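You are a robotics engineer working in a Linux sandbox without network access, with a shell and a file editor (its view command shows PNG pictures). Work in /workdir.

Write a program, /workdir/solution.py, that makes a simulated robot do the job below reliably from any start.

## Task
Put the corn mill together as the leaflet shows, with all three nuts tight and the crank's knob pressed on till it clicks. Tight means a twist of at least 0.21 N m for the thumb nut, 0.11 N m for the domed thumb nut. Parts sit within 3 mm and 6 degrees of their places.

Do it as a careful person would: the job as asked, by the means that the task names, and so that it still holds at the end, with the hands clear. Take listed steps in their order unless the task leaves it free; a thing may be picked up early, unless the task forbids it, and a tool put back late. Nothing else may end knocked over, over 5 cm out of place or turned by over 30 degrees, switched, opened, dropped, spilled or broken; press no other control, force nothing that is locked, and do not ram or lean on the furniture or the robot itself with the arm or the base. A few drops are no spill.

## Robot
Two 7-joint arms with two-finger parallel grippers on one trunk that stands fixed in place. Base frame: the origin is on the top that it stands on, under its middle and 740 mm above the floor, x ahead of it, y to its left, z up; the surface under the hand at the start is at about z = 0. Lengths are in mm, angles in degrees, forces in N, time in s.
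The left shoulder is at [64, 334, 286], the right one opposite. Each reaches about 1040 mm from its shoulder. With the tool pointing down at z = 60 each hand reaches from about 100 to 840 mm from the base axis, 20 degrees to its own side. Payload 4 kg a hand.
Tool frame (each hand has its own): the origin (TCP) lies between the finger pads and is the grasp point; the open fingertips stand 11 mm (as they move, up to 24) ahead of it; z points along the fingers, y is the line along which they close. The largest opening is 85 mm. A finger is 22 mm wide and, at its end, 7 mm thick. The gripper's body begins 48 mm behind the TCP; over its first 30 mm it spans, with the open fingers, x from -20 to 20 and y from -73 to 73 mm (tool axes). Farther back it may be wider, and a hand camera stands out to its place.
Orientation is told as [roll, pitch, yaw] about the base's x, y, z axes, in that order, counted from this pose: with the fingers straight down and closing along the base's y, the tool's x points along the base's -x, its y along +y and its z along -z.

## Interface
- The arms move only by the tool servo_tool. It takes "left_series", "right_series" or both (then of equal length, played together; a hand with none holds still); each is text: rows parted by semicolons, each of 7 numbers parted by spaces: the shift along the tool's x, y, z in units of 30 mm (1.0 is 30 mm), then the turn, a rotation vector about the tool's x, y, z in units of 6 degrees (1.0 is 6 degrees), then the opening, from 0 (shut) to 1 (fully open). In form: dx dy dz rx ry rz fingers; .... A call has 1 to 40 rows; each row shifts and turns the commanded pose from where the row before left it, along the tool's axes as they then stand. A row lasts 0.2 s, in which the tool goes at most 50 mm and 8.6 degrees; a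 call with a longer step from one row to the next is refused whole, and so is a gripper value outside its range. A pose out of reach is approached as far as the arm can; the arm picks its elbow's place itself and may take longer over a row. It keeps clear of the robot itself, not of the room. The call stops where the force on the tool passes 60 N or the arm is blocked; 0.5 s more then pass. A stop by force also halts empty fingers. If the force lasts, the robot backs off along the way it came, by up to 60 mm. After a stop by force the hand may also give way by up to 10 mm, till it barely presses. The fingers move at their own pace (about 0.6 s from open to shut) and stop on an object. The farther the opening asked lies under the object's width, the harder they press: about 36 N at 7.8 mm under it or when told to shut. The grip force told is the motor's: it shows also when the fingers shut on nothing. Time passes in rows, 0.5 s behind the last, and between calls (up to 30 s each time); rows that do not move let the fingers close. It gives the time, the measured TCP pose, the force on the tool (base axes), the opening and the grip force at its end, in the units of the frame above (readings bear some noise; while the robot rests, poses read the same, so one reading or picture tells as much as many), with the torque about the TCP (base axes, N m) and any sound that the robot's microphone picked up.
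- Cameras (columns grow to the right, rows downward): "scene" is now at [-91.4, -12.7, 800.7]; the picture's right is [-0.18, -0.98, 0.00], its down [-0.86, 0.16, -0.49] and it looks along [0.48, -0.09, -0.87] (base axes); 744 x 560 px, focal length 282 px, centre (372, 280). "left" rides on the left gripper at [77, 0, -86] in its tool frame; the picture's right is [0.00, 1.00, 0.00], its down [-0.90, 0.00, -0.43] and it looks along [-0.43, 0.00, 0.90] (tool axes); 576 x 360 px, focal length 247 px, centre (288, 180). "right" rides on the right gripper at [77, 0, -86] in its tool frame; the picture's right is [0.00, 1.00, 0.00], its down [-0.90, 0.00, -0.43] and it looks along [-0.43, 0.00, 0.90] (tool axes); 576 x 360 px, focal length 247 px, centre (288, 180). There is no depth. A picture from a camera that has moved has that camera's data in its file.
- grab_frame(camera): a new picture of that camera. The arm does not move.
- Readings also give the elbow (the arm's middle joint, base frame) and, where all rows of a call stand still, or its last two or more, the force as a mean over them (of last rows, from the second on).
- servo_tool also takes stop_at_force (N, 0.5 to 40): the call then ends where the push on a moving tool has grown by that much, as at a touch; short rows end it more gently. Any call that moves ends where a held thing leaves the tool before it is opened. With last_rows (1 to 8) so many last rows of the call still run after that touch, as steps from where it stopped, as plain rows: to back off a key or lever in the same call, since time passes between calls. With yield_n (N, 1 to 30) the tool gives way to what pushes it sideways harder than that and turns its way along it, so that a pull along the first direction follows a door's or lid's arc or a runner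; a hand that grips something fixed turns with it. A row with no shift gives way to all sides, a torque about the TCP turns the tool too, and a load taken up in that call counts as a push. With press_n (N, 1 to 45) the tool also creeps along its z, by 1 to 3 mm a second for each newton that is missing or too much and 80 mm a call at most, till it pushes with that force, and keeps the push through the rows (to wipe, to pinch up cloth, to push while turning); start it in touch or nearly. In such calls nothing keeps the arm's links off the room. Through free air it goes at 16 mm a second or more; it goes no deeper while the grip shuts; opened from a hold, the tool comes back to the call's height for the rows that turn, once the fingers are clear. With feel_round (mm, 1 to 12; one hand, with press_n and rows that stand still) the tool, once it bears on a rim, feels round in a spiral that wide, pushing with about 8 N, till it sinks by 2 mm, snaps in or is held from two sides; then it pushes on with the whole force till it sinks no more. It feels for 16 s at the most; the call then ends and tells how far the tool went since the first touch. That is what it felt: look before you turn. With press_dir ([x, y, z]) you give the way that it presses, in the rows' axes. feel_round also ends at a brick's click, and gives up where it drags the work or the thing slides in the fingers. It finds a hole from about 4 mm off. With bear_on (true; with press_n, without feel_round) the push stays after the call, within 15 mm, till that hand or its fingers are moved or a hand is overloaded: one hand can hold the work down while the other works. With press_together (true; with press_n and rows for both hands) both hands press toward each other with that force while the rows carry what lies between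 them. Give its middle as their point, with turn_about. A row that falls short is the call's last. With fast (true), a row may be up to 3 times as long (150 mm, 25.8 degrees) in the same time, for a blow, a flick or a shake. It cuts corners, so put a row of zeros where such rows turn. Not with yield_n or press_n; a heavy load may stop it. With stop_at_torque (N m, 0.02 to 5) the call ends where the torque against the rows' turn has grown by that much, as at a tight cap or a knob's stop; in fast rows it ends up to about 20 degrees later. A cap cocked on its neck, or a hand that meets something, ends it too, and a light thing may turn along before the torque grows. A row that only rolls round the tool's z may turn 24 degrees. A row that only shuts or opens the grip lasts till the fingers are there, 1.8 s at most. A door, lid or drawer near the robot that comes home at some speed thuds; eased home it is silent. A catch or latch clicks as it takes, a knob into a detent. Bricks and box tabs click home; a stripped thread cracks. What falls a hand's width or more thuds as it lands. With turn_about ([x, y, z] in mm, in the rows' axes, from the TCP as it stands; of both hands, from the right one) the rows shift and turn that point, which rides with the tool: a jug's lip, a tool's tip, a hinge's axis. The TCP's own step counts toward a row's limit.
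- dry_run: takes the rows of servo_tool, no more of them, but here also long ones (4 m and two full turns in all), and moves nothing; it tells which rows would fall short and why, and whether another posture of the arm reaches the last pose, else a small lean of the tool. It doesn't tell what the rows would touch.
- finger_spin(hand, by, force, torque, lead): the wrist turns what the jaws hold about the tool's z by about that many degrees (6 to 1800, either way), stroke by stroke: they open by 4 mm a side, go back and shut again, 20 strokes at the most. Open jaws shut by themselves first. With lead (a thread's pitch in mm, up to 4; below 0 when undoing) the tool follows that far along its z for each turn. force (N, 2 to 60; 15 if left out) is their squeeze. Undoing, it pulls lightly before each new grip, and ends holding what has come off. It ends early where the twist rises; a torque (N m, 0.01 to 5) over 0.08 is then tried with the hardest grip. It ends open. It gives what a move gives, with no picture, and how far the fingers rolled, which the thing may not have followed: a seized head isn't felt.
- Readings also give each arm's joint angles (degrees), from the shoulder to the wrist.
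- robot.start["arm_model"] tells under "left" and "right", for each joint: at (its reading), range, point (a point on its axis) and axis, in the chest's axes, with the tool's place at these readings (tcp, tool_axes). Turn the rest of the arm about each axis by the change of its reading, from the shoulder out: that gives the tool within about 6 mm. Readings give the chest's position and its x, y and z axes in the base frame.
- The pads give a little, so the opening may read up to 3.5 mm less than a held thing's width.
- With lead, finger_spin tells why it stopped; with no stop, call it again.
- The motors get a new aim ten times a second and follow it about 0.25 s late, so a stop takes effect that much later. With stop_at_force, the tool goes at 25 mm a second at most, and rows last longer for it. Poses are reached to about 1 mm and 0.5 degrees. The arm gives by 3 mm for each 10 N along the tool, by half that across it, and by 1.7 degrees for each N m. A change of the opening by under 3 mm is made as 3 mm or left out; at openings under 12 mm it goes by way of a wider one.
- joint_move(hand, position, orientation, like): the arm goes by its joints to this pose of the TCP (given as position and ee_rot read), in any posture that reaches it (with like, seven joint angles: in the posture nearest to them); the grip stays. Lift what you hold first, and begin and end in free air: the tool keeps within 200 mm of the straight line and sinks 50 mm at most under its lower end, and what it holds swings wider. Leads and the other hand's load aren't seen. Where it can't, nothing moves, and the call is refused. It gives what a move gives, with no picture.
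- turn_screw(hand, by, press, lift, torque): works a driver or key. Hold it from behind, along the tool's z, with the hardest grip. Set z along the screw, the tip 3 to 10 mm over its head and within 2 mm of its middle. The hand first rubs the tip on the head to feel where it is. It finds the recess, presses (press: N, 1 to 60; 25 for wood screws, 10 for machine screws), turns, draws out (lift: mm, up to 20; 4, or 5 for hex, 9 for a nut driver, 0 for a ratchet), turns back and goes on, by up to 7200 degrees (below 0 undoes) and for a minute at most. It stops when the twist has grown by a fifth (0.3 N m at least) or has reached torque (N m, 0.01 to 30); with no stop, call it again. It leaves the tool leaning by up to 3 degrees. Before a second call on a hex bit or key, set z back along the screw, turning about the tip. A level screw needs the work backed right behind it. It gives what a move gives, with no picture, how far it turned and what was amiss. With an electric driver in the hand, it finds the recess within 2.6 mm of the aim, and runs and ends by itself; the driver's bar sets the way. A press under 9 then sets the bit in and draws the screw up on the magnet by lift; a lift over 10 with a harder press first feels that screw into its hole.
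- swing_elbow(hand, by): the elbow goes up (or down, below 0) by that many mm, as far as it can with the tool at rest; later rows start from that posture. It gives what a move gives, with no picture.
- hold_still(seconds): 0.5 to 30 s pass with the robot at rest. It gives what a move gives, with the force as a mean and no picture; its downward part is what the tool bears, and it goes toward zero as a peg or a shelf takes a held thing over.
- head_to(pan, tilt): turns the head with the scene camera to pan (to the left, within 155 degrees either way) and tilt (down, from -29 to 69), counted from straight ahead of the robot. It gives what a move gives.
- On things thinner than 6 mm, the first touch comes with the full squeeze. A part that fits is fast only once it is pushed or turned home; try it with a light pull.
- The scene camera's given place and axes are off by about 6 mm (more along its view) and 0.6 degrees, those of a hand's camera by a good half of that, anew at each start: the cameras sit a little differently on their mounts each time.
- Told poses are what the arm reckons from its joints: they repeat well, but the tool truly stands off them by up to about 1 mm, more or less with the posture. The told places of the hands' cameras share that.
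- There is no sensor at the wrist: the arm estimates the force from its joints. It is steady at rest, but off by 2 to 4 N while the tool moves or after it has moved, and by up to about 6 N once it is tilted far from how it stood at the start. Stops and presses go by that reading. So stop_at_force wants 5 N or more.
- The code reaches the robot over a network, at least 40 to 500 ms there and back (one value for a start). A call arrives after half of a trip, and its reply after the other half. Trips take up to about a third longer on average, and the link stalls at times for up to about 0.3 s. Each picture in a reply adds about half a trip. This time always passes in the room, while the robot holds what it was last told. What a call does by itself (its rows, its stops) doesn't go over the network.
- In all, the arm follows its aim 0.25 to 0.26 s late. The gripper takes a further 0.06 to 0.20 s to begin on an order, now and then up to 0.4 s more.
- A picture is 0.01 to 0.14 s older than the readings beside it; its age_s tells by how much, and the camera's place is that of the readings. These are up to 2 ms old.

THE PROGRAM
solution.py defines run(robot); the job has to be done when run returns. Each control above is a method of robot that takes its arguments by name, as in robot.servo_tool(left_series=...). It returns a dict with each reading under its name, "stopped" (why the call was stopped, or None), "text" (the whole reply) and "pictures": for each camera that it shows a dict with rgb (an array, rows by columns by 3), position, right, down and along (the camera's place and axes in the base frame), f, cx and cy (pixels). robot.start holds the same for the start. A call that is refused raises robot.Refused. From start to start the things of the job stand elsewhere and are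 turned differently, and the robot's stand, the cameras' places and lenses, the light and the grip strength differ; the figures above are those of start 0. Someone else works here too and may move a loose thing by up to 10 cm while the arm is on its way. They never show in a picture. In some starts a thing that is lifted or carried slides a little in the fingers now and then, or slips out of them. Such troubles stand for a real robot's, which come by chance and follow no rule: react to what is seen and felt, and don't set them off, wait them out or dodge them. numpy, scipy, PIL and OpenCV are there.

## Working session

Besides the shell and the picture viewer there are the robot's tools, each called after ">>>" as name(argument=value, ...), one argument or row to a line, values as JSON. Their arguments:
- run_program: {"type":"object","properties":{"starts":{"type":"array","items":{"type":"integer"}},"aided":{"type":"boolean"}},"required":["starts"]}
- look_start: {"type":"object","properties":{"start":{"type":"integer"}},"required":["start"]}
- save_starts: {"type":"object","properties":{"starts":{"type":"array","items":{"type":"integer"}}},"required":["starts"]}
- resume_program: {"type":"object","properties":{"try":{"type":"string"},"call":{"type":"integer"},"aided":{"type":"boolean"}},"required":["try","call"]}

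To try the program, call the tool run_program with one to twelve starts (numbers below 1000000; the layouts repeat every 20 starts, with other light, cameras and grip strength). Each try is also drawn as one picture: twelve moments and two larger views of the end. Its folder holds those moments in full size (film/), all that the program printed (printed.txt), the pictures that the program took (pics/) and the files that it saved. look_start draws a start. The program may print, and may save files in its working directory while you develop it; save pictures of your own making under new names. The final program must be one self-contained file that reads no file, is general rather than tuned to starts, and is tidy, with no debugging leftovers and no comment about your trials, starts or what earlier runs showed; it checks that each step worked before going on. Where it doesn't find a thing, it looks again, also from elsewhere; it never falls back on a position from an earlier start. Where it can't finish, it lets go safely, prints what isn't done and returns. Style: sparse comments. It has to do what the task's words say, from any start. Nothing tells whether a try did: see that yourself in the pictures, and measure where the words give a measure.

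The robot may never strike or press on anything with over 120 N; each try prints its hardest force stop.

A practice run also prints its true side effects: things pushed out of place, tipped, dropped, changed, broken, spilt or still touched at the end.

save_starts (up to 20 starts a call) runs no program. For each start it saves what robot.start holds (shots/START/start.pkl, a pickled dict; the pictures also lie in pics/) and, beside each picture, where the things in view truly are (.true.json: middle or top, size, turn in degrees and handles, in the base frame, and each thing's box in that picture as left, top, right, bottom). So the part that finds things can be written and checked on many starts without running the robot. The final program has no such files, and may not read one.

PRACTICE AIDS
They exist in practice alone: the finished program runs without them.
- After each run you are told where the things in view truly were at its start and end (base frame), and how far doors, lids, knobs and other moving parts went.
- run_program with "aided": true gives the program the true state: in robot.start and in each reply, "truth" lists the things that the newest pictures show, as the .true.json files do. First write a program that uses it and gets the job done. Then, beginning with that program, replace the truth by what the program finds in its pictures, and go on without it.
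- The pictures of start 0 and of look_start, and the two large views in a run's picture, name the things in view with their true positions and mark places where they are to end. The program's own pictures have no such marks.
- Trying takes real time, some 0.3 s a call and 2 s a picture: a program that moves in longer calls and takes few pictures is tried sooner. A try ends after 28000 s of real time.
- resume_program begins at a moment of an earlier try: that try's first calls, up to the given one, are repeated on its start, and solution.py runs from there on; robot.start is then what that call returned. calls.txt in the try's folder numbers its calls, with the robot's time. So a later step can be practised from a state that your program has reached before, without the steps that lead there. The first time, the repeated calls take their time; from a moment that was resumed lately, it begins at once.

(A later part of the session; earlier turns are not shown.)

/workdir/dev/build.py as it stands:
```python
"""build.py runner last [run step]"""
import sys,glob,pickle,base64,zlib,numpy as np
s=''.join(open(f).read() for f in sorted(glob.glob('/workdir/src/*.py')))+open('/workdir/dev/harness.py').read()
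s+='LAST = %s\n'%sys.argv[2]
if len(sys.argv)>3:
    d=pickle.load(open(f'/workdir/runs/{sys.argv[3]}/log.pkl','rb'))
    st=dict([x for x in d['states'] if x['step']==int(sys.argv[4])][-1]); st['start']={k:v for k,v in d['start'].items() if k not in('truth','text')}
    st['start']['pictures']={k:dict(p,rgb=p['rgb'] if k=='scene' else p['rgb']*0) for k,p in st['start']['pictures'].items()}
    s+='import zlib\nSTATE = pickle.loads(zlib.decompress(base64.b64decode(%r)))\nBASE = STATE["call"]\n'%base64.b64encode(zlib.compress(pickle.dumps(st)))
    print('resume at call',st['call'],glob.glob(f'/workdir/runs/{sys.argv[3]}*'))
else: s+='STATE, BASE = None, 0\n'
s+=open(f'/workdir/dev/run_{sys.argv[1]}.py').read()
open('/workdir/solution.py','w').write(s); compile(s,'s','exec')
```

```bash
cd /workdir && cat src/k_job.py
```

```text
# ---------------------------------------------------------------- handling parts

LANE = Box((-52, 52), (-208, -55), (0, 60))  # what the drawer needs in front of the case


class Hands:
    """Takes parts, carries them and puts them down."""

    def __init__(self, robot):
        self.room = Room()
        self.arms = [Arm(robot, name, self.room) for name in ('left', 'right')]
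        self.scout = Scout(self.room)
        self.case = self.room.the(CASE)

    def reach_for(self, thing, plan):
        """Brings the open fingers round the thing."""
        arm, plan.arm.grip = plan.arm, plan.grip
        note('reach for', thing.name, arm.name, plan.grip.tilt, plan.cost)
        narrower = plan.grip.wide < arm.gap
        if narrower:
            arm.fingers(plan.grip.wide)
        arm.travel(raised(thing.T @ plan.hold, HOVER), [thing.T @ plan.hold])
        if not narrower:
            arm.fingers(plan.grip.wide)
        view = self.room.look(arm)
        score = self.scout.confirm(thing, view)
        if thing.base is None and thing not in self.scout.examined:
            self.scout.cross_check(thing, view, score)
        tool = thing.T @ plan.hold
        over = thing.hull[:, 2].max() + 8 - (apply(tool, plan.grip.hand[:, :3])[:, 2] - plan.grip.hand[:, 3]).min()
        arm.go(raised(tool, min(over, HOVER)), step=15)
        self.scout.confirm(thing, self.room.look(arm))
        self.scout.glance(view)
        tool = thing.T @ plan.hold
        arm.go(raised(tool, min(over, HOVER)))
        arm.go(tool, step=4, stop_at_force=12)

    def take(self, thing, plan):
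        arm = plan.arm
        self.reach_for(thing, plan)
        arm.fingers(0)
        note('gripped', arm.gap, plan.grip.width, arm.squeeze, arm.force)
        if not -3 < arm.gap - plan.grip.width < 2.2:
            arm.fingers(plan.grip.wide)
            thing.root.lost = True
            thing.ride_on(None)
            thing.lost = True
            raise Trouble(f'the fingers missed the {thing.name}')
        thing.ride_on(arm)
        thing.own = shift(y=inverse(plan.hold)[1, 3] - thing.own[1, 3]) @ thing.own
        arm.load, tool = thing, arm.aim
        arm.go(raised(tool, 30), step=10)
        arm.go(raised(tool, HOVER), step=25)

    def let_go(self, arm, base, seat, up):
        thing, arm.load = arm.load, None
        note('let go', thing.name, (inverse(base.T @ seat if base else seat) @ thing.T)[:3, 3], arm.force)
        thing.base, thing.own = base, seat
        arm.fingers(arm.grip.wide - 4)
        arm.go(raised(arm.aim, 20), step=8)
        arm.go(raised(arm.aim, up - 20), step=25)

    def free_places(self, thing, rests):
        """Poses in which the thing could rest out of the way, the handiest first."""
        room, cells = self.room, self.scout.cells
        space = np.minimum.reduce([room.edge_distance(cells) - 20, room.fixed_distance(cells) - 50]
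                                  + [other.distance(cells) - other.hull[:, 2].max() / 4 for other in room.things
                                     if other is not thing and other.base not in self.arms])
        if not self.case.lost:
            space = np.minimum(space, LANE.distance(apply(inverse(self.case.T), cells)) - 10)
        space -= thing.model.radius
        reach = np.array([np.linalg.norm((cells - arm.chain.shoulder)[:, :2], axis=1) for arm in self.arms])
        cost = np.linalg.norm(cells - thing.centre, axis=1) / 10 + np.maximum(70 - space, 0) + np.abs(reach - 460).mean(0) / 4
        cost += np.maximum(150 - cells[:, 0], 0) / 3
        cost[space < 15] = np.inf
        places = []
        while len(places) < 8 and cost.min() < np.inf:
            places.append(cells[cost.argmin()])
            cost[np.linalg.norm(cells - places[-1], axis=1) < 80] = np.inf
        return [T for rest in rests for place in places for T in restings(thing.model, place, rest)]

    def set_down(self, arm, places, check=False):
        """Puts the load on the table, in the first of these poses that the arm manages."""
        thing = arm.load
        for place in places:
            cost, spin = best_spin(arm, thing, place, inverse(thing.own), arm.grip.hand, HOVER, least=0)
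            if cost < np.inf:
                arm.travel(raised(place @ spin @ inverse(thing.own), HOVER))
                fit_in_hand(thing, self.room.look(arm))
                tool = place @ spin @ inverse(thing.own)
                arm.go(raised(tool, 35), step=15)
                if not arm.line(raised(tool, 10), step=4, stop_at_force=10):
                    arm.line(raised(tool, -3), step=1.5, stop_at_force=5)
                self.let_go(arm, None, shift(*(thing.T - place)[:2, 3]) @ place, HOVER)
                if check or place[2, 2] < 0.99:  # it may have rolled or toppled
                    self.look_again(thing)
                return
        raise NoPlan(f'there is no place for the {thing.name}')

    def set_aside(self, thing, suits=lambda: True, righting=False):
        """Moves a loose thing to a free place that suits, if need be as it lies; tells whether there was a way."""
        start, takes = thing.T, list(ways_to_take(thing, self.arms, GRIPS[thing.model] + SPARE_GRIPS[thing.model]))
        places = self.free_places(thing, rests_up_to(thing)[:-1 if righting else None])
        for i, place in enumerate(places if takes else ()):
            plan = plan_move(takes, thing, place, HOVER)
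            thing.T = place
            suitable = plan and suits()
            thing.T = start
            if suitable:
                note('set aside', thing.name, place[:3, 3], place[2, :3])
                self.take(thing, plan)
                self.set_down(plan.arm, places[i:] + places[:i])
                return True
        return False

    def drag(self, thing):
        arm, tool, way = plan_drag(thing, self.arms)
        note('drag', thing.name, arm.name, way)
        arm.fingers(0)
        arm.travel(raised(tool, HOVER), [tool, shift(*way) @ tool])
        arm.go(raised(tool, 15), step=8, stop_at_force=12)
        arm.line(raised(tool, -8), step=2, stop_at_force=5)
        arm.press(7, between(arm.aim, shift(*way) @ arm.aim, 3, 8))
        arm.go(raised(arm.aim, 20), step=5)
        arm.go(raised(arm.aim, HOVER - 20), step=25)
        self.look_again(thing)

    def look_again(self, thing):
        thing.lost = True
        self.scout.search()
        if thing.lost:
            raise Trouble(f'the {thing.name} has got away')

    def prepare(self, thing, goal, top, arms, choice):
        """A plan to bring the thing to the goal; where there is none, it or its neighbours are moved first."""
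        def plan(ignore=()):
            return plan_move(ways_to_take(thing, arms, choice, ignore), thing, goal, top, ignore)

        def any_takes(ignore=()):
            return ways_to_take(thing, self.arms, GRIPS[thing.model] + SPARE_GRIPS[thing.model], ignore)

        def can_be_righted():
            takes = list(any_takes())
            return any(plan_move(takes, thing, T, HOVER) for rest in rests_up_to(thing)[:-1]
                       for T in restings(thing.model, thing.centre, rest))

        def make_room(hindered, *poses):
            hand = np.vstack([apply(T @ hindered.hold, hindered.grip.hand[:, :3]) for T in poses])
            return any(self.set_aside(other) for other in sorted(others, key=lambda other: other.distance(hand).min())[:2])
        for _ in range(6):
            direct = plan()
            if direct:
                return direct
            others = [other for other in self.room.loose if other is not thing]
            hindered = plan(others)
            if hindered and make_room(hindered, thing.T, goal):
                continue
            if thing.base:
                break
            tipped = len(rests_up_to(thing)) > 1
            if self.set_aside(thing, plan) or tipped and (self.set_aside(thing, righting=True)
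                                                          or self.set_aside(thing, can_be_righted)):
                continue
            hindered = next(any_takes(others), None)
            if not (hindered and make_room(hindered, thing.T)):
                self.drag(thing)
        raise NoPlan(f'no grip suits the {thing.name}')

    def head_room(self, goal, entry):
        """From how high the load comes down: it arrives above all of the mill."""
        mill = max(thing.hull[:, 2].max() for thing in self.room.things if thing.root is self.case)
        return max(entry + 30, mill + 15 - goal[2, 3])

    def aim(self, arm, base, seat):
        """Looks at the load and at where it goes; gives the tool's pose that has the load on its seat."""
        view = self.room.look(arm)
        fit_in_hand(arm.load, view)
        self.scout.confirm(base, view)
        return base.T @ seat @ inverse(arm.load.own)

    def line_up(self, arm, base, seat, entry):
        """Brings the load to just above its way in; gives the tool's pose that has it on the seat."""
        load, top = arm.load, self.head_room(base.T @ seat, entry)
        cost, spin = best_spin(arm, load, base.T @ seat, inverse(load.own), arm.grip.hand, top, least=0)
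        if cost == np.inf:
            raise NoPlan(f'the {load.name} cannot be put on in this grip')
        tool = base.T @ seat @ spin @ inverse(load.own)
        arm.travel(raised(tool, top), [tool])
        for _ in range(2):
            tool = self.aim(arm, base, seat @ spin)
            if strain(arm, tool, entry + 4, arm.grip.hand, [load], -1) == np.inf:
                raise Trouble(f'the {load.name} sits askew in the fingers')
            arm.go(raised(tool, entry + 4), step=12, stop_at_force=15)
        return tool

    def sink(self, arm, tool):
        """Lowers the tool to this pose, feeling for the way in at each rim; tells how far it stays short."""
        def short():
            return arm.T[2, 3] - tool[2, 3]
        for _ in range(4):
            start = short()
            heights = np.r_[np.arange(start, start - 8, -2), np.arange(start - 8, 6, -4), np.arange(6, -2.1, -2)]
            arm.play([raised(tool, h) for h in np.unique(heights[(heights < start) & (heights > -2.1)])[::-1]], stop_at_force=7)
            note('sink', arm.reply['stopped'], arm.T[:3, 3] - tool[:3, 3], arm.force)
            if short() < 2:
                break
            stuck = short()
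            if arm.load.model is CRANK and stuck < 15:
                self.feel_for_square(arm)
            if short() > stuck - 1.5:
                arm.press(8, [arm.aim] * 5, feel_round=5)
            note('feel', arm.T[:3, 3] - tool[:3, 3], arm.force)
            tool = shift(*(arm.T - tool)[:2, 3]) @ tool
            if not 2 < short() < stuck - 1.5:
                break
        arm.press(8, [arm.aim] * 6)
        note('press', arm.T[:3, 3] - tool[:3, 3], arm.force)
        return short()

    def feel_for_square(self, arm):
        """Turns the crank to and fro on the spindle, so that it drops onto the square."""
        hub, start = arm.load.T[:3, 3], arm.T[2, 3]
        for side in 1, -1:
            angles = side * np.r_[np.arange(3, 50, 3), np.arange(48, -1, -4)]
            arm.press(5, [shift(*hub) @ turn(Z, angle) @ shift(*-hub) @ arm.aim for angle in angles])
            if arm.T[2, 3] < start - 1.5:
                break

    def insert(self, arm, base, seat, entry):
        """Lowers the load onto its seat, and keeps hold of it."""
        short = self.sink(arm, self.line_up(arm, base, seat, entry))
        if short > 3.5:
            fit_in_hand(arm.load, self.room.look(arm))
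            short = (arm.load.T - base.T @ seat)[2, 3]
        if short > 3.5:
            raise Trouble(f'the {arm.load.name} stays {short:.0f} mm above its seat')

    def feel_top(self, arm, thing):
        """Comes down on the thing with shut fingers; tells how far above its top they touch."""
        top = apply(thing.T, Z * thing.model.hull[:, 2].max())
        tool = tool_pose(top, heading(-arm.T[:3, 0])) @ shift(z=-fingertip(0))
        arm.go(raised(arm.aim, (tool - arm.aim)[2, 3] + 20), step=10)
        arm.fingers(0)
        arm.go(raised(tool, 20))
        arm.line(raised(tool, -8), step=2, stop_at_force=5)
        arm.press(5, [arm.aim] * 4)
        note('top', thing.name, (arm.T - tool)[:3, 3], arm.force)
        return (arm.T - tool)[2, 3]

    def put_back(self, arm):
        if arm.load.model is SPINDLE and abs(arm.grip.tilt) < 40 and not self.room.the(HOLDER).lost:
            self.insert(arm, self.room.the(HOLDER), IN_HOLDER, 21)
            self.let_go(arm, self.room.the(HOLDER), IN_HOLDER, HOVER)
        else:
            self.set_down(arm, self.free_places(arm.load, RESTS[arm.load.model]), check=True)

    def withdraw(self):
        """Takes both hands straight up and away from what they were at."""
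        for arm in sorted(self.arms, key=lambda arm: arm.busy):
            arm.aim = arm.T
            if arm.load is None and arm.squeeze > 5:
                arm.fingers(arm.gap + 14)
            if arm.busy:
                arm.twin.park(arm.body(arm.q))
            hand, near = arm.spheres(), self.room.things
            points = apply(arm.T, hand[:, :3])
            tops = [thing.hull[:, 2].max() for thing in near if thing is not arm.load
                    and np.linalg.norm((thing.centre - arm.T[:3, 3])[:2]) < thing.model.radius + 100 and thing.model is not LEAFLET]
            rise = max(tops + [80]) + 25 - (points[:, 2] - hand[:, 3]).min()
            while rise > 0 and arm.chain.posture(raised(arm.T, rise)) is None:
                rise -= 15
            if rise > 0:
                arm.line(raised(arm.T, rise), step=5, stop_at_force=20)
            arm.busy = False
```

```bash
cd /workdir && cat src/l_steps.py
```

```text
# ---------------------------------------------------------------- the job

class Step:
    """A part, its seat on the case, and how far above the seat its way in begins. Nuts have a thread and a torque."""

    def __init__(self, model, x, y, z, entry, pitch=None, torque=None):
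        self.model, self.seat, self.entry, self.pitch, self.torque = model, shift(x, y, z), entry, pitch, torque


STEPS = (Step(DRAWER, 0, -21.3, 12, 20), Step(RING_BURR, 0, 0, 74, 8), Step(SPINDLE, 0, 0, 61, 21),
         Step(CONE_BURR, 0, 0, 84, 130), Step(HOPPER, 0, 0, 93, 120),
         Step(SLEEVE, POST_X, 0, 74, 103), Step(SLEEVE, -POST_X, 0, 74, 103),
         Step(BRIDGE, 0, 0, 150, 63), Step(BUSH, 0, 0, 150, 63),
         Step(THUMB_NUT, POST_X, 0, 162, 15, 1.25, 0.32), Step(THUMB_NUT, -POST_X, 0, 162, 15, 1.25, 0.32),
         Step(SETTING_RING, 0, 0, 174, 39), Step(CRANK, 0, 0, 190, 23),
         Step(DOMED_NUT, 0, 0, 203, 10, 1.0, 0.18), Step(KNOB, PIN_X, 0, 201, 21))
TURNS = 6  # from where a nut takes hold to its seat
STROKE = 180
LOOSE_SAG, TIGHT_SAG = 7.0, 2.5  # of the crank, before and after its nut is on
ON_PIN = shift(PIN_X, 0, 11)


class Job(Hands):
    def part_for(self, step):
        """The part that is on its seat already, else the one in a hand, else a loose one."""
        parts = [thing for thing in self.room.things if thing.model is step.model]
        seated = [thing for thing in parts if thing.root is self.case]
        here = [thing for thing in seated if step.model in (DRAWER, KNOB)
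                or np.linalg.norm((thing.T - self.case.T @ step.seat)[:2, 3]) < 30]
        free = sorted((thing for thing in parts if thing not in seated), key=lambda thing: thing.base not in self.arms)
        if self.case.lost or not here + free:
            raise Trouble(f'the {(CASE if self.case.lost else step.model).name} is not to be found')
        return (here + free)[0]

    def fetch(self, thing, seat, entry, arms=None, choice=None):
        """Gives the arm that then holds the thing."""
        arms, choice = arms or self.arms, choice or GRIPS[thing.model]
        if thing.base in self.arms and (thing.base not in arms or thing.base.grip not in choice):
            self.put_back(thing.base)
        if thing.base not in self.arms:
            goal = self.case.T @ seat
            self.take(thing, self.prepare(thing, goal, self.head_room(goal, entry), arms, choice))
        return thing.base

    def put_on(self, step, thing, seat=None):
        seat = step.seat if seat is None else seat
        if thing.base is not self.case:
            arm = self.fetch(thing, seat, step.entry)
            self.insert(arm, self.case, seat, step.entry)
            self.let_go(arm, self.case, seat, max(step.entry + 30, 80))

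    def slide_in(self, step, drawer):
        if drawer.base is not self.case:
            if drawer.base is None:
                self.clear_lane(drawer)
            self.feed(drawer, step)
        self.push_home(drawer, step.seat, self.drawer_gap(drawer, step.seat))
        if self.drawer_gap(drawer, step.seat) > 2:
            raise Trouble('the drawer is not home')
        drawer.own = step.seat

    def clear_lane(self, drawer):
        for _ in range(6):
            others = [thing for thing in self.room.loose if thing is not drawer
                      and LANE.distance(apply(inverse(self.case.T), thing.hull)).min() < 3]
            if not others:
                return
            if not any(self.set_aside(thing) for thing in others):
                break
        raise NoPlan('the way of the drawer cannot be cleared')

    def feed(self, drawer, step):
        """Slides the drawer in as far as the fingers allow."""
        out = shift(0, -114, 2.5) @ step.seat
        arm = self.fetch(drawer, out, step.entry)
        arm.go(self.line_up(arm, self.case, out, step.entry), step=4, stop_at_force=10)
        tool = self.aim(arm, self.case, out)
        across, inward = self.case.T[:3, 0], self.case.T[:3, 1]
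        for side, up in (0, 0), (0, 1.5), (0, -2), (1.5, 0), (-1.5, 0):
            mouth = shift(*side * across + up * Z) @ tool
            arm.go(mouth)
            if not arm.line(shift(*inward * 22) @ mouth, step=2.5, stop_at_force=6):
                break
        else:
            arm.line(tool)
            raise Trouble('the drawer does not enter')
        arm.line(shift(*inward * 84) @ raised(tool, -1), step=4, stop_at_force=8)
        left = (inverse(self.case.T @ step.seat) @ drawer.T)[1, 3]
        if left < -45:
            arm.line(tool, step=10)
            raise Trouble('the drawer jams')
        self.let_go(arm, self.case, shift(y=left) @ step.seat, 80)

    def drawer_gap(self, drawer, seat):
        """Looks how far the drawer stands out."""
        front = apply(drawer.T, list(itertools.product((-45, 0, 45), (-65, -45), (25, 45))))
        view = self.scout.look_closely(front, 250, heading(self.case.T[:3, 1]), 90, 25)
        if view:
            self.scout.confirm(self.case, view)
            score, _ = fit_along(drawer, view, self.room.things, lambda y: shift(y=-y) @ seat, np.arange(-1, 60, 1.5))
            note('drawer', (seat - drawer.own)[1, 3], score)
        return (seat - drawer.own)[1, 3]

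    def push_home(self, drawer, seat, gap):
        """Pushes the drawer by its knob, with the fingers shut."""
        pushes = [Grip(stabbing((0, -84, 23), 8, yaw, tilt), 0, tilt).T for yaw in (90, -90) for tilt in (0, 15, -15)]
        cost, arm, push = min(((sum(strain(arm, self.case.T @ T @ push, 90, hand_spheres(0), [drawer]) for T in (drawer.own, seat))
                                + 10 * abs(push[1, 2]), arm, push) for arm in self.arms for push in pushes), key=first)
        if cost == np.inf:
            raise NoPlan('the drawer is out of reach')
        start, inward = drawer.T @ push, self.case.T[:3, 1]
        arm.fingers(0)
        arm.travel(raised(start, 90), [start])
        arm.go(raised(start, 30), step=20)
        arm.go(start, step=4, stop_at_force=10)
        arm.line(shift(*inward * max(gap - 2, 0)) @ start, step=4, stop_at_force=12)
        arm.line(shift(*inward * (gap + 13)) @ start, step=1.5, stop_at_force=5)
        note('pushed', arm.reply['stopped'], (arm.T - start)[:3, 3] @ inward - gap, arm.force)
        drawer.own = shift(y=min((arm.T - start)[:3, 3] @ inward - gap - 3, 0)) @ seat
        arm.go(shift(*inward * -10) @ arm.aim, step=5)
        arm.go(raised(arm.aim, 90), step=25)

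    def hang_crank(self, step, crank):
        """The crank goes on as in the leaflet, unless no hand could then hold it for its nut."""
        costs = {0: 0, 180: 25, 90: 50, 270: 50}
        yaw = min(costs, key=lambda yaw: costs[yaw] + plan_fork(self.arms, crank, self.case.T @ hanging(yaw, 0)).cost)
        note('crank yaw', yaw)
        self.put_on(step, crank, hanging(yaw, 0))
        crank.own = hanging(heading(crank.own[:, 0]), LOOSE_SAG)

    def screw_on(self, step, nut, arms=None, prepare=lambda: None):
        arms = arms or [arm for arm in self.arms if elbow_room(arm, self.case.T @ step.seat) > 50] or self.arms
        thread = TURNS * step.pitch
        if nut.base is self.case:
            prepare()
            plan = plan_from_above(nut, arms)
            self.reach_for(nut, plan)
            arm = plan.arm
        else:
            start = raised(step.seat, thread)
            arm = self.fetch(nut, start, step.entry - thread, arms, upright_grips(nut.model))
            prepare()
            self.insert(arm, self.case, start, step.entry - thread)
            arm.load, nut.base, nut.own = None, self.case, start
        self.tighten(arm, nut, step)
        arm.fingers(arm.grip.wide)
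        high = self.feel_top(arm, nut)
        arm.go(raised(arm.aim, 60), step=15)
        if abs(high) > 3:
            nut.own = raised(step.seat, max(high, 0))
            raise Trouble(f'the {nut.name} is {high:.0f} mm off its seat')

    def tighten(self, arm, nut, step):
        """Spins the nut down, a stroke at a time: near the end of the wrist's range the elbow would swing out."""
        left = (nut.own - step.seat)[2, 3]
        end = np.r_[arm.T[:2, 3], (step.seat @ arm.grip.T)[2, 3]]
        for _ in range(30):
            stroke = float(np.clip(STROKE / 2 - arm.roll, 40, STROKE))
            reply = arm.call('finger_spin', hand=arm.name, by=stroke, lead=step.pitch, torque=step.torque)
            arm.aim, arm.opening = arm.T, arm.gap / FULL_GAP
            left = max(left - reply['fingers rolled'] / 360 * step.pitch, 0)
            nut.own = raised(step.seat, left)
            note('spin', left, arm.T[:3, 3] - end, arm.gap, arm.force, arm.torque, arm.q.round())
            if 10 < arm.gap < arm.grip.width:
                nut.ride_on(None)
                nut.lost = True
                raise Trouble(f'the {nut.name} has come off')
            if 'torque asked for' in (reply['stopped'] or ''):
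                nut.own = step.seat
                return
            arm.fingers(arm.grip.width + 9)
            tool = tool_pose(end + left * Z, heading(-arm.T[:, 0]))
            arm.go(*[tool @ turn(Z, -share * (arm.roll + STROKE / 2)) for share in (0, 0.5, 1)], step=2)
        raise Trouble(f'the {nut.name} does not get tight')

    def lock_crank(self, step, nut):
        """Screws on the domed nut. One hand forks the crank's end, or the spindle would turn along."""
        crank = self.room.the(CRANK)
        self.scout.spot_crank()
        yaw = heading(crank.own[:, 0])
        fork = plan_fork(self.arms, crank, self.case.T @ hanging(yaw, 0))
        if fork.arm is None:
            raise NoPlan('no hand can hold the crank')
        note('fork', fork.arm.name, fork.cost, fork.grip.tilt)
        self.screw_on(step, nut, [fork.arm.twin], lambda: self.hold_crank(fork, hanging(yaw, 0) @ fork.hold))
        fork.arm.fingers(38)
        crank.own = hanging(yaw - 2, TIGHT_SAG)  # the nut has taken it along through the fork's play
        self.withdraw()

    def hold_crank(self, fork, hold):
        arm = fork.arm
        arm.travel(raised(self.case.T @ hold, 60), [self.case.T @ hold])
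        arm.fingers(40)
        arm.go(self.case.T @ hold, step=4, stop_at_force=10)
        arm.fingers(0)
        note('forked', arm.gap)
        if not 12 < arm.gap < 32:
            raise Trouble('the fingers missed the crank')
        arm.fingers(25)
        arm.busy = True

    def press_on(self, step, knob):
        crank = self.room.the(CRANK)
        if knob.base is not crank:
            self.scout.spot_crank()
            seat = shift(*apply(crank.own @ ON_PIN, Z * step.entry) - Z * step.entry)
            arm = self.fetch(knob, seat, step.entry, choice=upright_grips(KNOB))
            self.find_pin(arm, self.line_up(arm, self.case, seat, step.entry), step.entry)
            crank.own = hanging(heading((inverse(self.case.T) @ knob.T)[:, 3]), TIGHT_SAG)
            self.let_go(arm, crank, ON_PIN, 60)
        plan = plan_from_above(knob, self.arms)
        arm = plan.arm
        arm.travel(raised(knob.T @ plan.hold, 60))
        if self.feel_top(arm, knob) < -10:
            knob.ride_on(None)
            knob.lost = True
            raise Trouble('the knob is not on its pin')
        for push in range(10, 45, 6):  # the pin leans outward under the push
            arm.press(push, [shift(*crank.T[:2, 0] * min(k / 5, 1)) @ arm.aim for k in range(1, 10)])
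            note('press knob', push, (arm.T - knob.T)[:3, 3], arm.force)
            if 'snap' in self.room.sounds or 'click' in self.room.sounds:
                arm.go(raised(arm.aim, 60), step=6)
                return
        raise Trouble('the knob does not click')

    def find_pin(self, arm, tool, entry):
        """Lowers the knob onto its pin. It hops about to find it, as the crank would swing away from a rub."""
        self.room.sounds = ''
        for spot in np.vstack([[0, 0], circle(2.2, 0, 2.3)[:, :2], circle(4.2, 0, 2.6)[:, :2]]):
            there = shift(*spot) @ tool
            arm.go(raised(arm.aim, (tool - arm.aim)[2, 3] + entry + 4), raised(there, entry + 4), step=5)
            stopped = arm.line(raised(there, -9), step=2, stop_at_force=6)
            if stopped and (arm.T - tool)[2, 3] > 11:
                arm.press(6, [arm.aim] * 4)
            note('pin', spot, stopped, (arm.T - there)[:3, 3], arm.force)
            if not stopped:
                break
            if (arm.T - tool)[2, 3] < 11:
                return
        raise Trouble('the knob does not find its pin')

    def do(self, step):
        """Does one step, with more tries if it goes wrong."""
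        actions = {DRAWER: self.slide_in, THUMB_NUT: self.screw_on, CRANK: self.hang_crank, DOMED_NUT: self.lock_crank,
                   KNOB: self.press_on}
        self.weigh(None)
        for attempt in range(12):
            try:
                if attempt:
                    self.withdraw()
                self.scout.catch_up([CASE, step.model] + [HOLDER] * (step.model is SPINDLE))
                for arm in self.arms:
                    if arm.load and (arm.load.model is not step.model or attempt % 2 == 0):
                        self.put_back(arm)
                actions.get(step.model, self.put_on)(step, self.part_for(step))
                return True
            except Trouble as trouble:
                print(f'{step.model.name}: {trouble}')
                note('TROUBLE', str(trouble))
                self.weigh(trouble)
                if isinstance(trouble, NoPlan):
                    self.scout.distrust(step.model)
        return False

    def weigh(self, trouble):
        """Holds the trouble against the pose last made for; where no pose is left, all get a new chance."""
        if trouble is None or isinstance(trouble, NoPlan):
            for arm in self.arms:
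                arm.setbacks = []
        elif self.room.errand:
            arm, T = self.room.errand
            arm.setbacks += [T] * (4 if isinstance(trouble, NoWay) else 1)
        self.room.errand = None

    def leave(self):
        """Puts down what is held and draws the arms in."""
        for _ in range(3 if self.scout.surveyed else 0):
            with contextlib.suppress(Trouble):
                self.withdraw()
                for arm in self.arms:
                    if arm.load:
                        self.put_back(arm)
                for arm in self.arms:
                    arm.park()
                return


def run(robot):
    job, steps = Job(robot), list(STEPS)
    try:
        while steps and job.do(steps[0]):
            del steps[0]
    finally:
        job.leave()
        print(f'Not fitted: {", ".join(step.model.name for step in steps)}.' if steps else 'The mill is put together.')
```

```bash
cd /workdir && ls -la --time-style=full-iso runs | awk '{print $6,substr($7,1,8),$9}' | tail -130 | column -c 200; cat dev/run_drop.py; cat dev/dry.py dev/dry_rest.py
```

```text
TRUE_NAMES={'CASE':'corn mill case','DRAWER':'meal drawer','BUSH':'brass bush','DOMED_NUT':'domed thumb nut','KNOB':'crank knob'}
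def true_name(m): return next((v for k,v in TRUE_NAMES.items() if globals()[k] is m), m.name)
def compare(th):
    for e in LOG[::-1][:30]:
        c=[t for t in e['reply'].get('truth') or [] if t['name']==true_name(th.model)]
        if c:
            t=min(c,key=lambda t:np.linalg.norm(np.array(t['centre'])-th.centre)); h=th.hull
            return note('COMPARE',th.name,'lost' if th.lost else 'found','belief',(h.min(0)+h.max(0))/2,th.T[2,:3],'truth',t['centre'],t['tilt'],t['yaw'],t['foot_top_z'])
    note('COMPARE',th.name,'lost' if th.lost else 'found','no truth')
def run(robot):
    tap, states = Tap(robot, robot.start), []
    def save(): pickle.dump(dict(start=robot.start, now=robot.start, states=states, state=None), open('log.pkl', 'wb'))
    rnd=np.random.default_rng(int(abs(sum(robot.start['left_position'])+sum(robot.start['right_position']))*10)+SEED)
    job = Job(tap); JOB.append(job); room=job.room
    search, take, due = job.scout.search, job.take, set()
    def search_():
        wanted=[t for t in room.inventory if t.lost and t.own is not None]
        views=search()
        for t in wanted: compare(t)
        return views
    def take_(thing, plan):
        take(thing, plan)
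        if thing.model not in due: return
        due.discard(thing.model); arm=plan.arm
        places=job.free_places(thing,[(0,0)])
        for n in range(600):
            phi=rnd.uniform(*((110,150) if n<300 and rnd_high else (70,110)))
            a=rnd.uniform(0,2*np.pi)
            T=turn(Z,rnd.uniform(0,360))@turn([np.cos(a),np.sin(a),0],phi)@shift(*-thing.model.middle)
            h=rnd.uniform(40,80+n%300/2)
            T=shift(*places[rnd.integers(len(places))%(3*len(places)//8+1)][:2,3],h-apply(T,thing.model.hull)[:,2].min())@T
            tool=T@inverse(thing.own); q=arm.chain.posture(tool); hand=hand_spheres(FULL_GAP)
            if q is None or tool[2,2]>0.3 or arm.chain.slack(q)<8 or room.clearance(arm,q,np.vstack([hand,arm.spheres()]),other=False)[0]<25 or (apply(tool,hand[:,:3])[:,2]-hand[:,3]).min()<30: continue
            try: arm.travel(tool)
            except NoWay: continue
            note('DROP',thing.name,phi,h,T[:3,3])
            arm.load=None; thing.ride_on(None); thing.lost=True
            arm.fingers(FULL_GAP); arm.call('hold_still',seconds=1)
            arm.line(shift(*-tool[:3,2]*60)@tool); arm.setbacks=[]; room.errand=None
            raise Trouble('dropped on purpose')
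    job.scout.search, job.take = search_, take_
    def stand_up(model):
        for attempt in range(5):
            try:
                if attempt: job.withdraw()
                job.scout.catch_up([model])
                for arm in job.arms:
                    if arm.load: job.put_back(arm)
                th=room.the(model)
                if th.lost: return note('RESULT',model.name,'lost')
                if model in due:
                    plans=sorted(ways_to_take(th,job.arms,GRIPS[model]),key=lambda p:p.cost-abs(p.grip.tilt)/2)
                    if not plans: return note('RESULT',model.name,'no take')
                    job.take(th,plans[0]); job.put_back(plans[0].arm); return note('RESULT',model.name,'not dropped')
                ups=GRIPS[model] if model in (DRAWER,CRANK) else upright_grips(model)
                k=[s.model for s in STEPS].index(model); seat=hanging(0,0) if model is CRANK else STEPS[k].seat
                job.prepare(th,job.case.T@seat,60,job.arms,ups)
                if th.T[2,2]>.99:
                    job.scout.examine(th); compare(th)
                return note('RESULT',model.name,'done')
            except Trouble as t:
                note('TROUBLE',str(t)); job.weigh(t)
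                if isinstance(t,NoPlan): break
        note('RESULT',model.name,'failed')
    try:
        job.arms[0].call('hold_still', seconds=0.5); states.append(state_of(job,0)); save()
        job.scout.catch_up([CASE])
        late=[CRANK]+list(rnd.choice([THUMB_NUT,DOMED_NUT,KNOB,SETTING_RING],2,replace=False))
        early=list(rnd.choice([DRAWER,RING_BURR,SPINDLE,CONE_BURR,HOPPER,SLEEVE,BRIDGE,BUSH],5,replace=False))
        note('plan',[m.name for m in late+early])
        for m in late:
            note('=== stand up',m.name); due.add(m); rnd_high=rnd.random()<.6; job.weigh(None); stand_up(m); due.clear(); job.withdraw()
        due.update(early)
        for i,step in enumerate(STEPS[:9]):
            if not due: break
            rnd_high=rnd.random()<.6
            job.arms[0].call('hold_still', seconds=0.5); states.append(state_of(job,i)); note('=== step',i); save()
            dropped=step.model in due; ok=job.do(step)
            if dropped or not ok: note('RESULT',step.model.name,'fitted' if ok else 'failed')
            if not ok and i in (1,2,5,6,7): break
        job.leave(); room.look(); print('end')
    except Exception:
        note(traceback.format_exc()[-1500:]); print(traceback.format_exc()[-150:])
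    finally:
        save()
SEED=0
"""Runs the whole job on a kinematic stand-in with perfect vision: python dev/dry.py layouts..."""
exec(open('/workdir/dev/fake.py').read())
import traceback
LAY=pickle.load(open('/workdir/dev/layouts.pkl','rb'))
OUT=[]
def note(*a):
    if a[0] in('set aside','TROUBLE','fork','crank yaw','drag'): OUT.append('<%s>'%' '.join(str(np.round(x,1)) if not isinstance(x,str) else x for x in a if not (isinstance(x,np.ndarray) and abs(x).max()>2)))
    if a[0]=='reach for': OUT.append('%s:%s%d/%d'%(a[1][:5],a[2][0],a[3],a[4]))
def fit_in_hand(load,view): return .7
def fit_along(thing,view,others,place,values):
    if thing.model is DRAWER:
        v=-(thing.own[1,3]+21.3)
    else: v=0
    thing.own=place(v); return .7,v
Scout.confirm=lambda *a,**k:None
Scout.glance=Scout.cross_check=lambda *a,**k:None
def search(self):
    for t in self.room.inventory:
        if t.own is not None: t.lost=False
Scout.search=search
Room.look=lambda *a,**k:None
gap_=Job.drawer_gap
def gap(self,*a):
    seen=[]; Room.look=lambda *a:seen.append(1) or 1
    r=gap_(self,*a); Room.look=lambda *a,**k:None
    if not seen: OUT.append('<NO DRAWER VIEW>')
    return r
Job.drawer_gap=gap
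Scout.spot_crank_=Scout.spot_crank
def spot(self):
    case=self.room.the(CASE); seen=[]; Room.look=lambda *a:seen.append(1) or 1
    self.look_closely(apply(case.T, circle(PIN_X, 200, 30)[:, :3]), 240, 0, 180, 15); Room.look=lambda *a,**k:None
    if not seen: OUT.append('<NO VIEW>')
Scout.spot_crank=spot
class Dry(Sim):
    calls=0; travel=0; width=0
    def joint_move(self,hand,position,orientation,like):
        self.calls+=1; self.high+=[position[2]]*any(a.load is not None and a.name==hand for a in self.job.arms); self.travel+=np.abs(np.array(like)-self.now[hand+'_joint angles']).max(); return Sim.joint_move(self,hand,position,orientation,like)
    def servo_tool(self,**k):
        if 'press_n' in k: return dict(self.reply(),heard='snap')
        r=Sim.servo_tool(self,**k)
        for n in('left','right'):
            if self.now[n+'_joint angles'] is None: raise RuntimeError('out of reach')
            if self.now[n+'_finger_gap']==0: self.now[n+'_finger_gap']=self.width.get(n,0)
        return self.reply()
    spins=0
    def finger_spin(self,**k):
        self.spins+=1; self.now[k['hand']+'_finger_gap']=38
        return dict(self.reply(),**{"fingers rolled":1080},stopped=None if self.spins%2 else "torque asked for")
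def make(s):
    sim=Dry(s); sim.width={}; sim.high=[]; job=sim.job=Job(sim); room=job.room
    room.table=find_table(View(sim.start['pictures']['scene'])); room.floor=100.
    cells=apply(room.table,list(itertools.product(range(-385,386,22),range(-583,584,22),[10]))); job.scout.cells=cells[room.fixed_distance(cells)>10]
    for t in LAY[s]:
        m=globals()[NAMES[t['name']]]; T=true_pose(t)
        if m is SPINDLE: m,T=HOLDER,raised(T,-8)
        th=next(x for x in room.inventory if x.model is m and x.lost); th.own,th.lost=T,False
    lf=room.the(LEAFLET); lf.own=find_leaflet(View(sim.start['pictures']['scene']),room); lf.lost=False
    reach=job.reach_for
    def reach_for(thing,plan): sim.width[plan.arm.name]=plan.grip.width; reach(thing,plan)
    job.reach_for=reach_for
    hold,feel,pin=job.hold_crank,job.feel_top,job.find_pin
    def hold_crank(fork,h): sim.width[fork.arm.name]=22; hold(fork,h)
    def find_pin(*a):
        with contextlib.suppress(Trouble): pin(*a)
    job.hold_crank,job.feel_top,job.find_pin,job.scout.surveyed=hold_crank,lambda *a:feel(*a)*0,find_pin,True
    return sim,job
if __name__=='__main__':
  for s in map(int,sys.argv[1:]):
    sim,job=make(s); OUT.clear(); t0=time.time()
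    miss=[t.name for t in job.room.inventory if t.lost]
    job.scout.catch_up=lambda n:None
    try:
        for a in job.arms: a.park()
        for step in STEPS:
            if step.model.name in miss: continue
            if not job.do(step): OUT.append('FAILED'); break
        job.leave()
    except Exception: OUT.append(traceback.format_exc()[-900:])
    print(s,miss,'%.0fs'%(time.time()-t0),sim.calls,int(sim.travel),'high %d/%d'%(sum(z>330 for z in sim.high),len(sim.high)),' '.join(OUT),flush=True)
"""Each part in each of its rests, on the kinematic stand-in: python dev/dry_rest.py layouts..."""
exec(open('/workdir/dev/dry.py').read().split("if __name__")[0])
only=[a.replace('_',' ') for a in sys.argv[1:] if not a.isdigit()]
for s in [int(a) for a in sys.argv[1:] if a.isdigit()]:
    rnd=np.random.default_rng(s)
    for k,step in enumerate(STEPS):
        if k in (6,10) or only and step.model.name not in only: continue
        for rest in RESTS[step.model][step.model is not SPINDLE:]:
            sim,job=make(s); OUT.clear(); t0=time.time(); job.scout.catch_up=lambda n:None
            for a in job.arms: a.park()
            try:
                for st in STEPS[:k]:
                    with contextlib.suppress(Trouble):
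                        th=job.part_for(st); th.base,th.own=job.case,st.seat if st.model is not CRANK else hanging(180*(s==15),3)
                th=job.part_for(step); c=th.centre+(step.model is SPINDLE)*np.array([0,90,0]); th.base=None
                for n in range(200):
                    th.own=shift(*(c[:2]+rnd.normal(0,5+n,2)))@turn(Z,rnd.uniform(0,360))@top_view(step.model,rest)[0]
                    if min(o.distance(th.hull).min() for o in job.room.things if o is not th)>3 and job.room.edge_distance(th.hull).min()>5 and job.room.fixed_distance(th.hull).min()>5: break
                where=th.centre.round()
                print=lambda *a:None
                ok=job.do(step)
            except Exception: ok=False; OUT.append(traceback.format_exc()[-500:])
            finally: print=__builtins__.print
            print(s,'OK ' if ok else 'FAIL',step.model.name,rest,where[:2],'%.0fs'%(time.time()-t0),' '.join(OUT)[:330],flush=True)bash: column: command not found
```

```bash
cd /workdir && ls runs | sed 's/_start.*//' | sort | uniq -c; ls runs | tail -30 | tr '\n' ' '
```

```text
      1 002
      1 003
      1 004
      1 005
      4 006
      2 007
      4 008
      1 009
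      6 010
      4 011
     10 012
      8 013
      6 014
     10 015
     10 016
     10 017
      1 018
015_start13 015_start14 015_start15 015_start18 015_start2 015_start5 015_start7 015_start8 015_start9 016_start1 016_start10 016_start11 016_start12 016_start16 016_start17 016_start19 016_start3 016_start4 016_start6 017_start40 017_start41 017_start42 017_start43 017_start44 017_start45 017_start46 017_start47 017_start48 017_start49 018_start47 
```

```bash
cd /workdir && export OMP_NUM_THREADS=1 OPENBLAS_NUM_THREADS=1 && (timeout 500 python dev/dry_rest.py 0 domed_nut > /tmp/o1.txt 2>&1 &  timeout 500 python dev/dry.py 18 19 > /tmp/o2.txt 2>&1; wait); cat /tmp/o1.txt /tmp/o2.txt
```

```text
0 OK  domed nut (0, 90) [ 212. -594.] 4s <fork left 21.1 45> <set aside domed nut [0. 0. 1.]> domed:r-40/18 domed:r0/7
0 OK  domed nut (0, 145) [ 212. -596.] 15s <fork left 21.1 45> <set aside domed nut [-1.  0.  0.]> domed:r-135/55 <set aside domed nut [-1.  0.  0.]> domed:r90/37 <set aside domed nut [0. 0. 1.]> domed:r40/27 domed:r0/7
0 OK  domed nut (0, 180) [ 218. -588.] 26s <fork left 21.1 45> <set aside domed nut [-1.  0.  0.]> domed:r122/54 <set aside domed nut [-1.  0.  0.]> domed:r90/37 <set aside domed nut [0. 0. 1.]> domed:r40/27 domed:r0/7
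18 [] 60s 81 5045 high 3/33 drawe:l0/1 ring :r0/1 spind:l30/12 cone :r30/11 hoppe:r45/16 sleev:l0/6 sleev:l0/1 bridg:r0/2 bush:r45/19 <set aside thumb nut [0. 0. 1.]> thumb:r30/13 thumb:l0/11 thumb:r0/2 setti:r15/9 <crank yaw 0> crank:r0/1 <fork right 22.0 45> domed:l0/1 <set aside knob [-1.   0.   0.1]> knob:l0/35 <set aside knob [0. 0. 1.]> knob:r-45/11 knob:r0/2
19 [] 60s 74 4274 high 2/34 <set aside hopper [0. 0. 1.]> hoppe:l15/10 drawe:l20/13 ring :l30/18 spind:l0/4 cone :l30/11 hoppe:l30/11 sleev:l0/4 sleev:l0/1 bridg:r0/3 bush:l0/1 thumb:l0/5 thumb:l0/5 setti:l0/1 <crank yaw 0> crank:l0/4 <fork right 21.5 45> domed:l0/2 <set aside knob [0. 0. 1.]> knob:l55/18 knob:l0/1
```

```bash
cd /workdir && cp -r src old/src019 && python dev/build.py dev "range(15)" && wc solution.py
```

```text
  2424  14994 123586 solution.py
```

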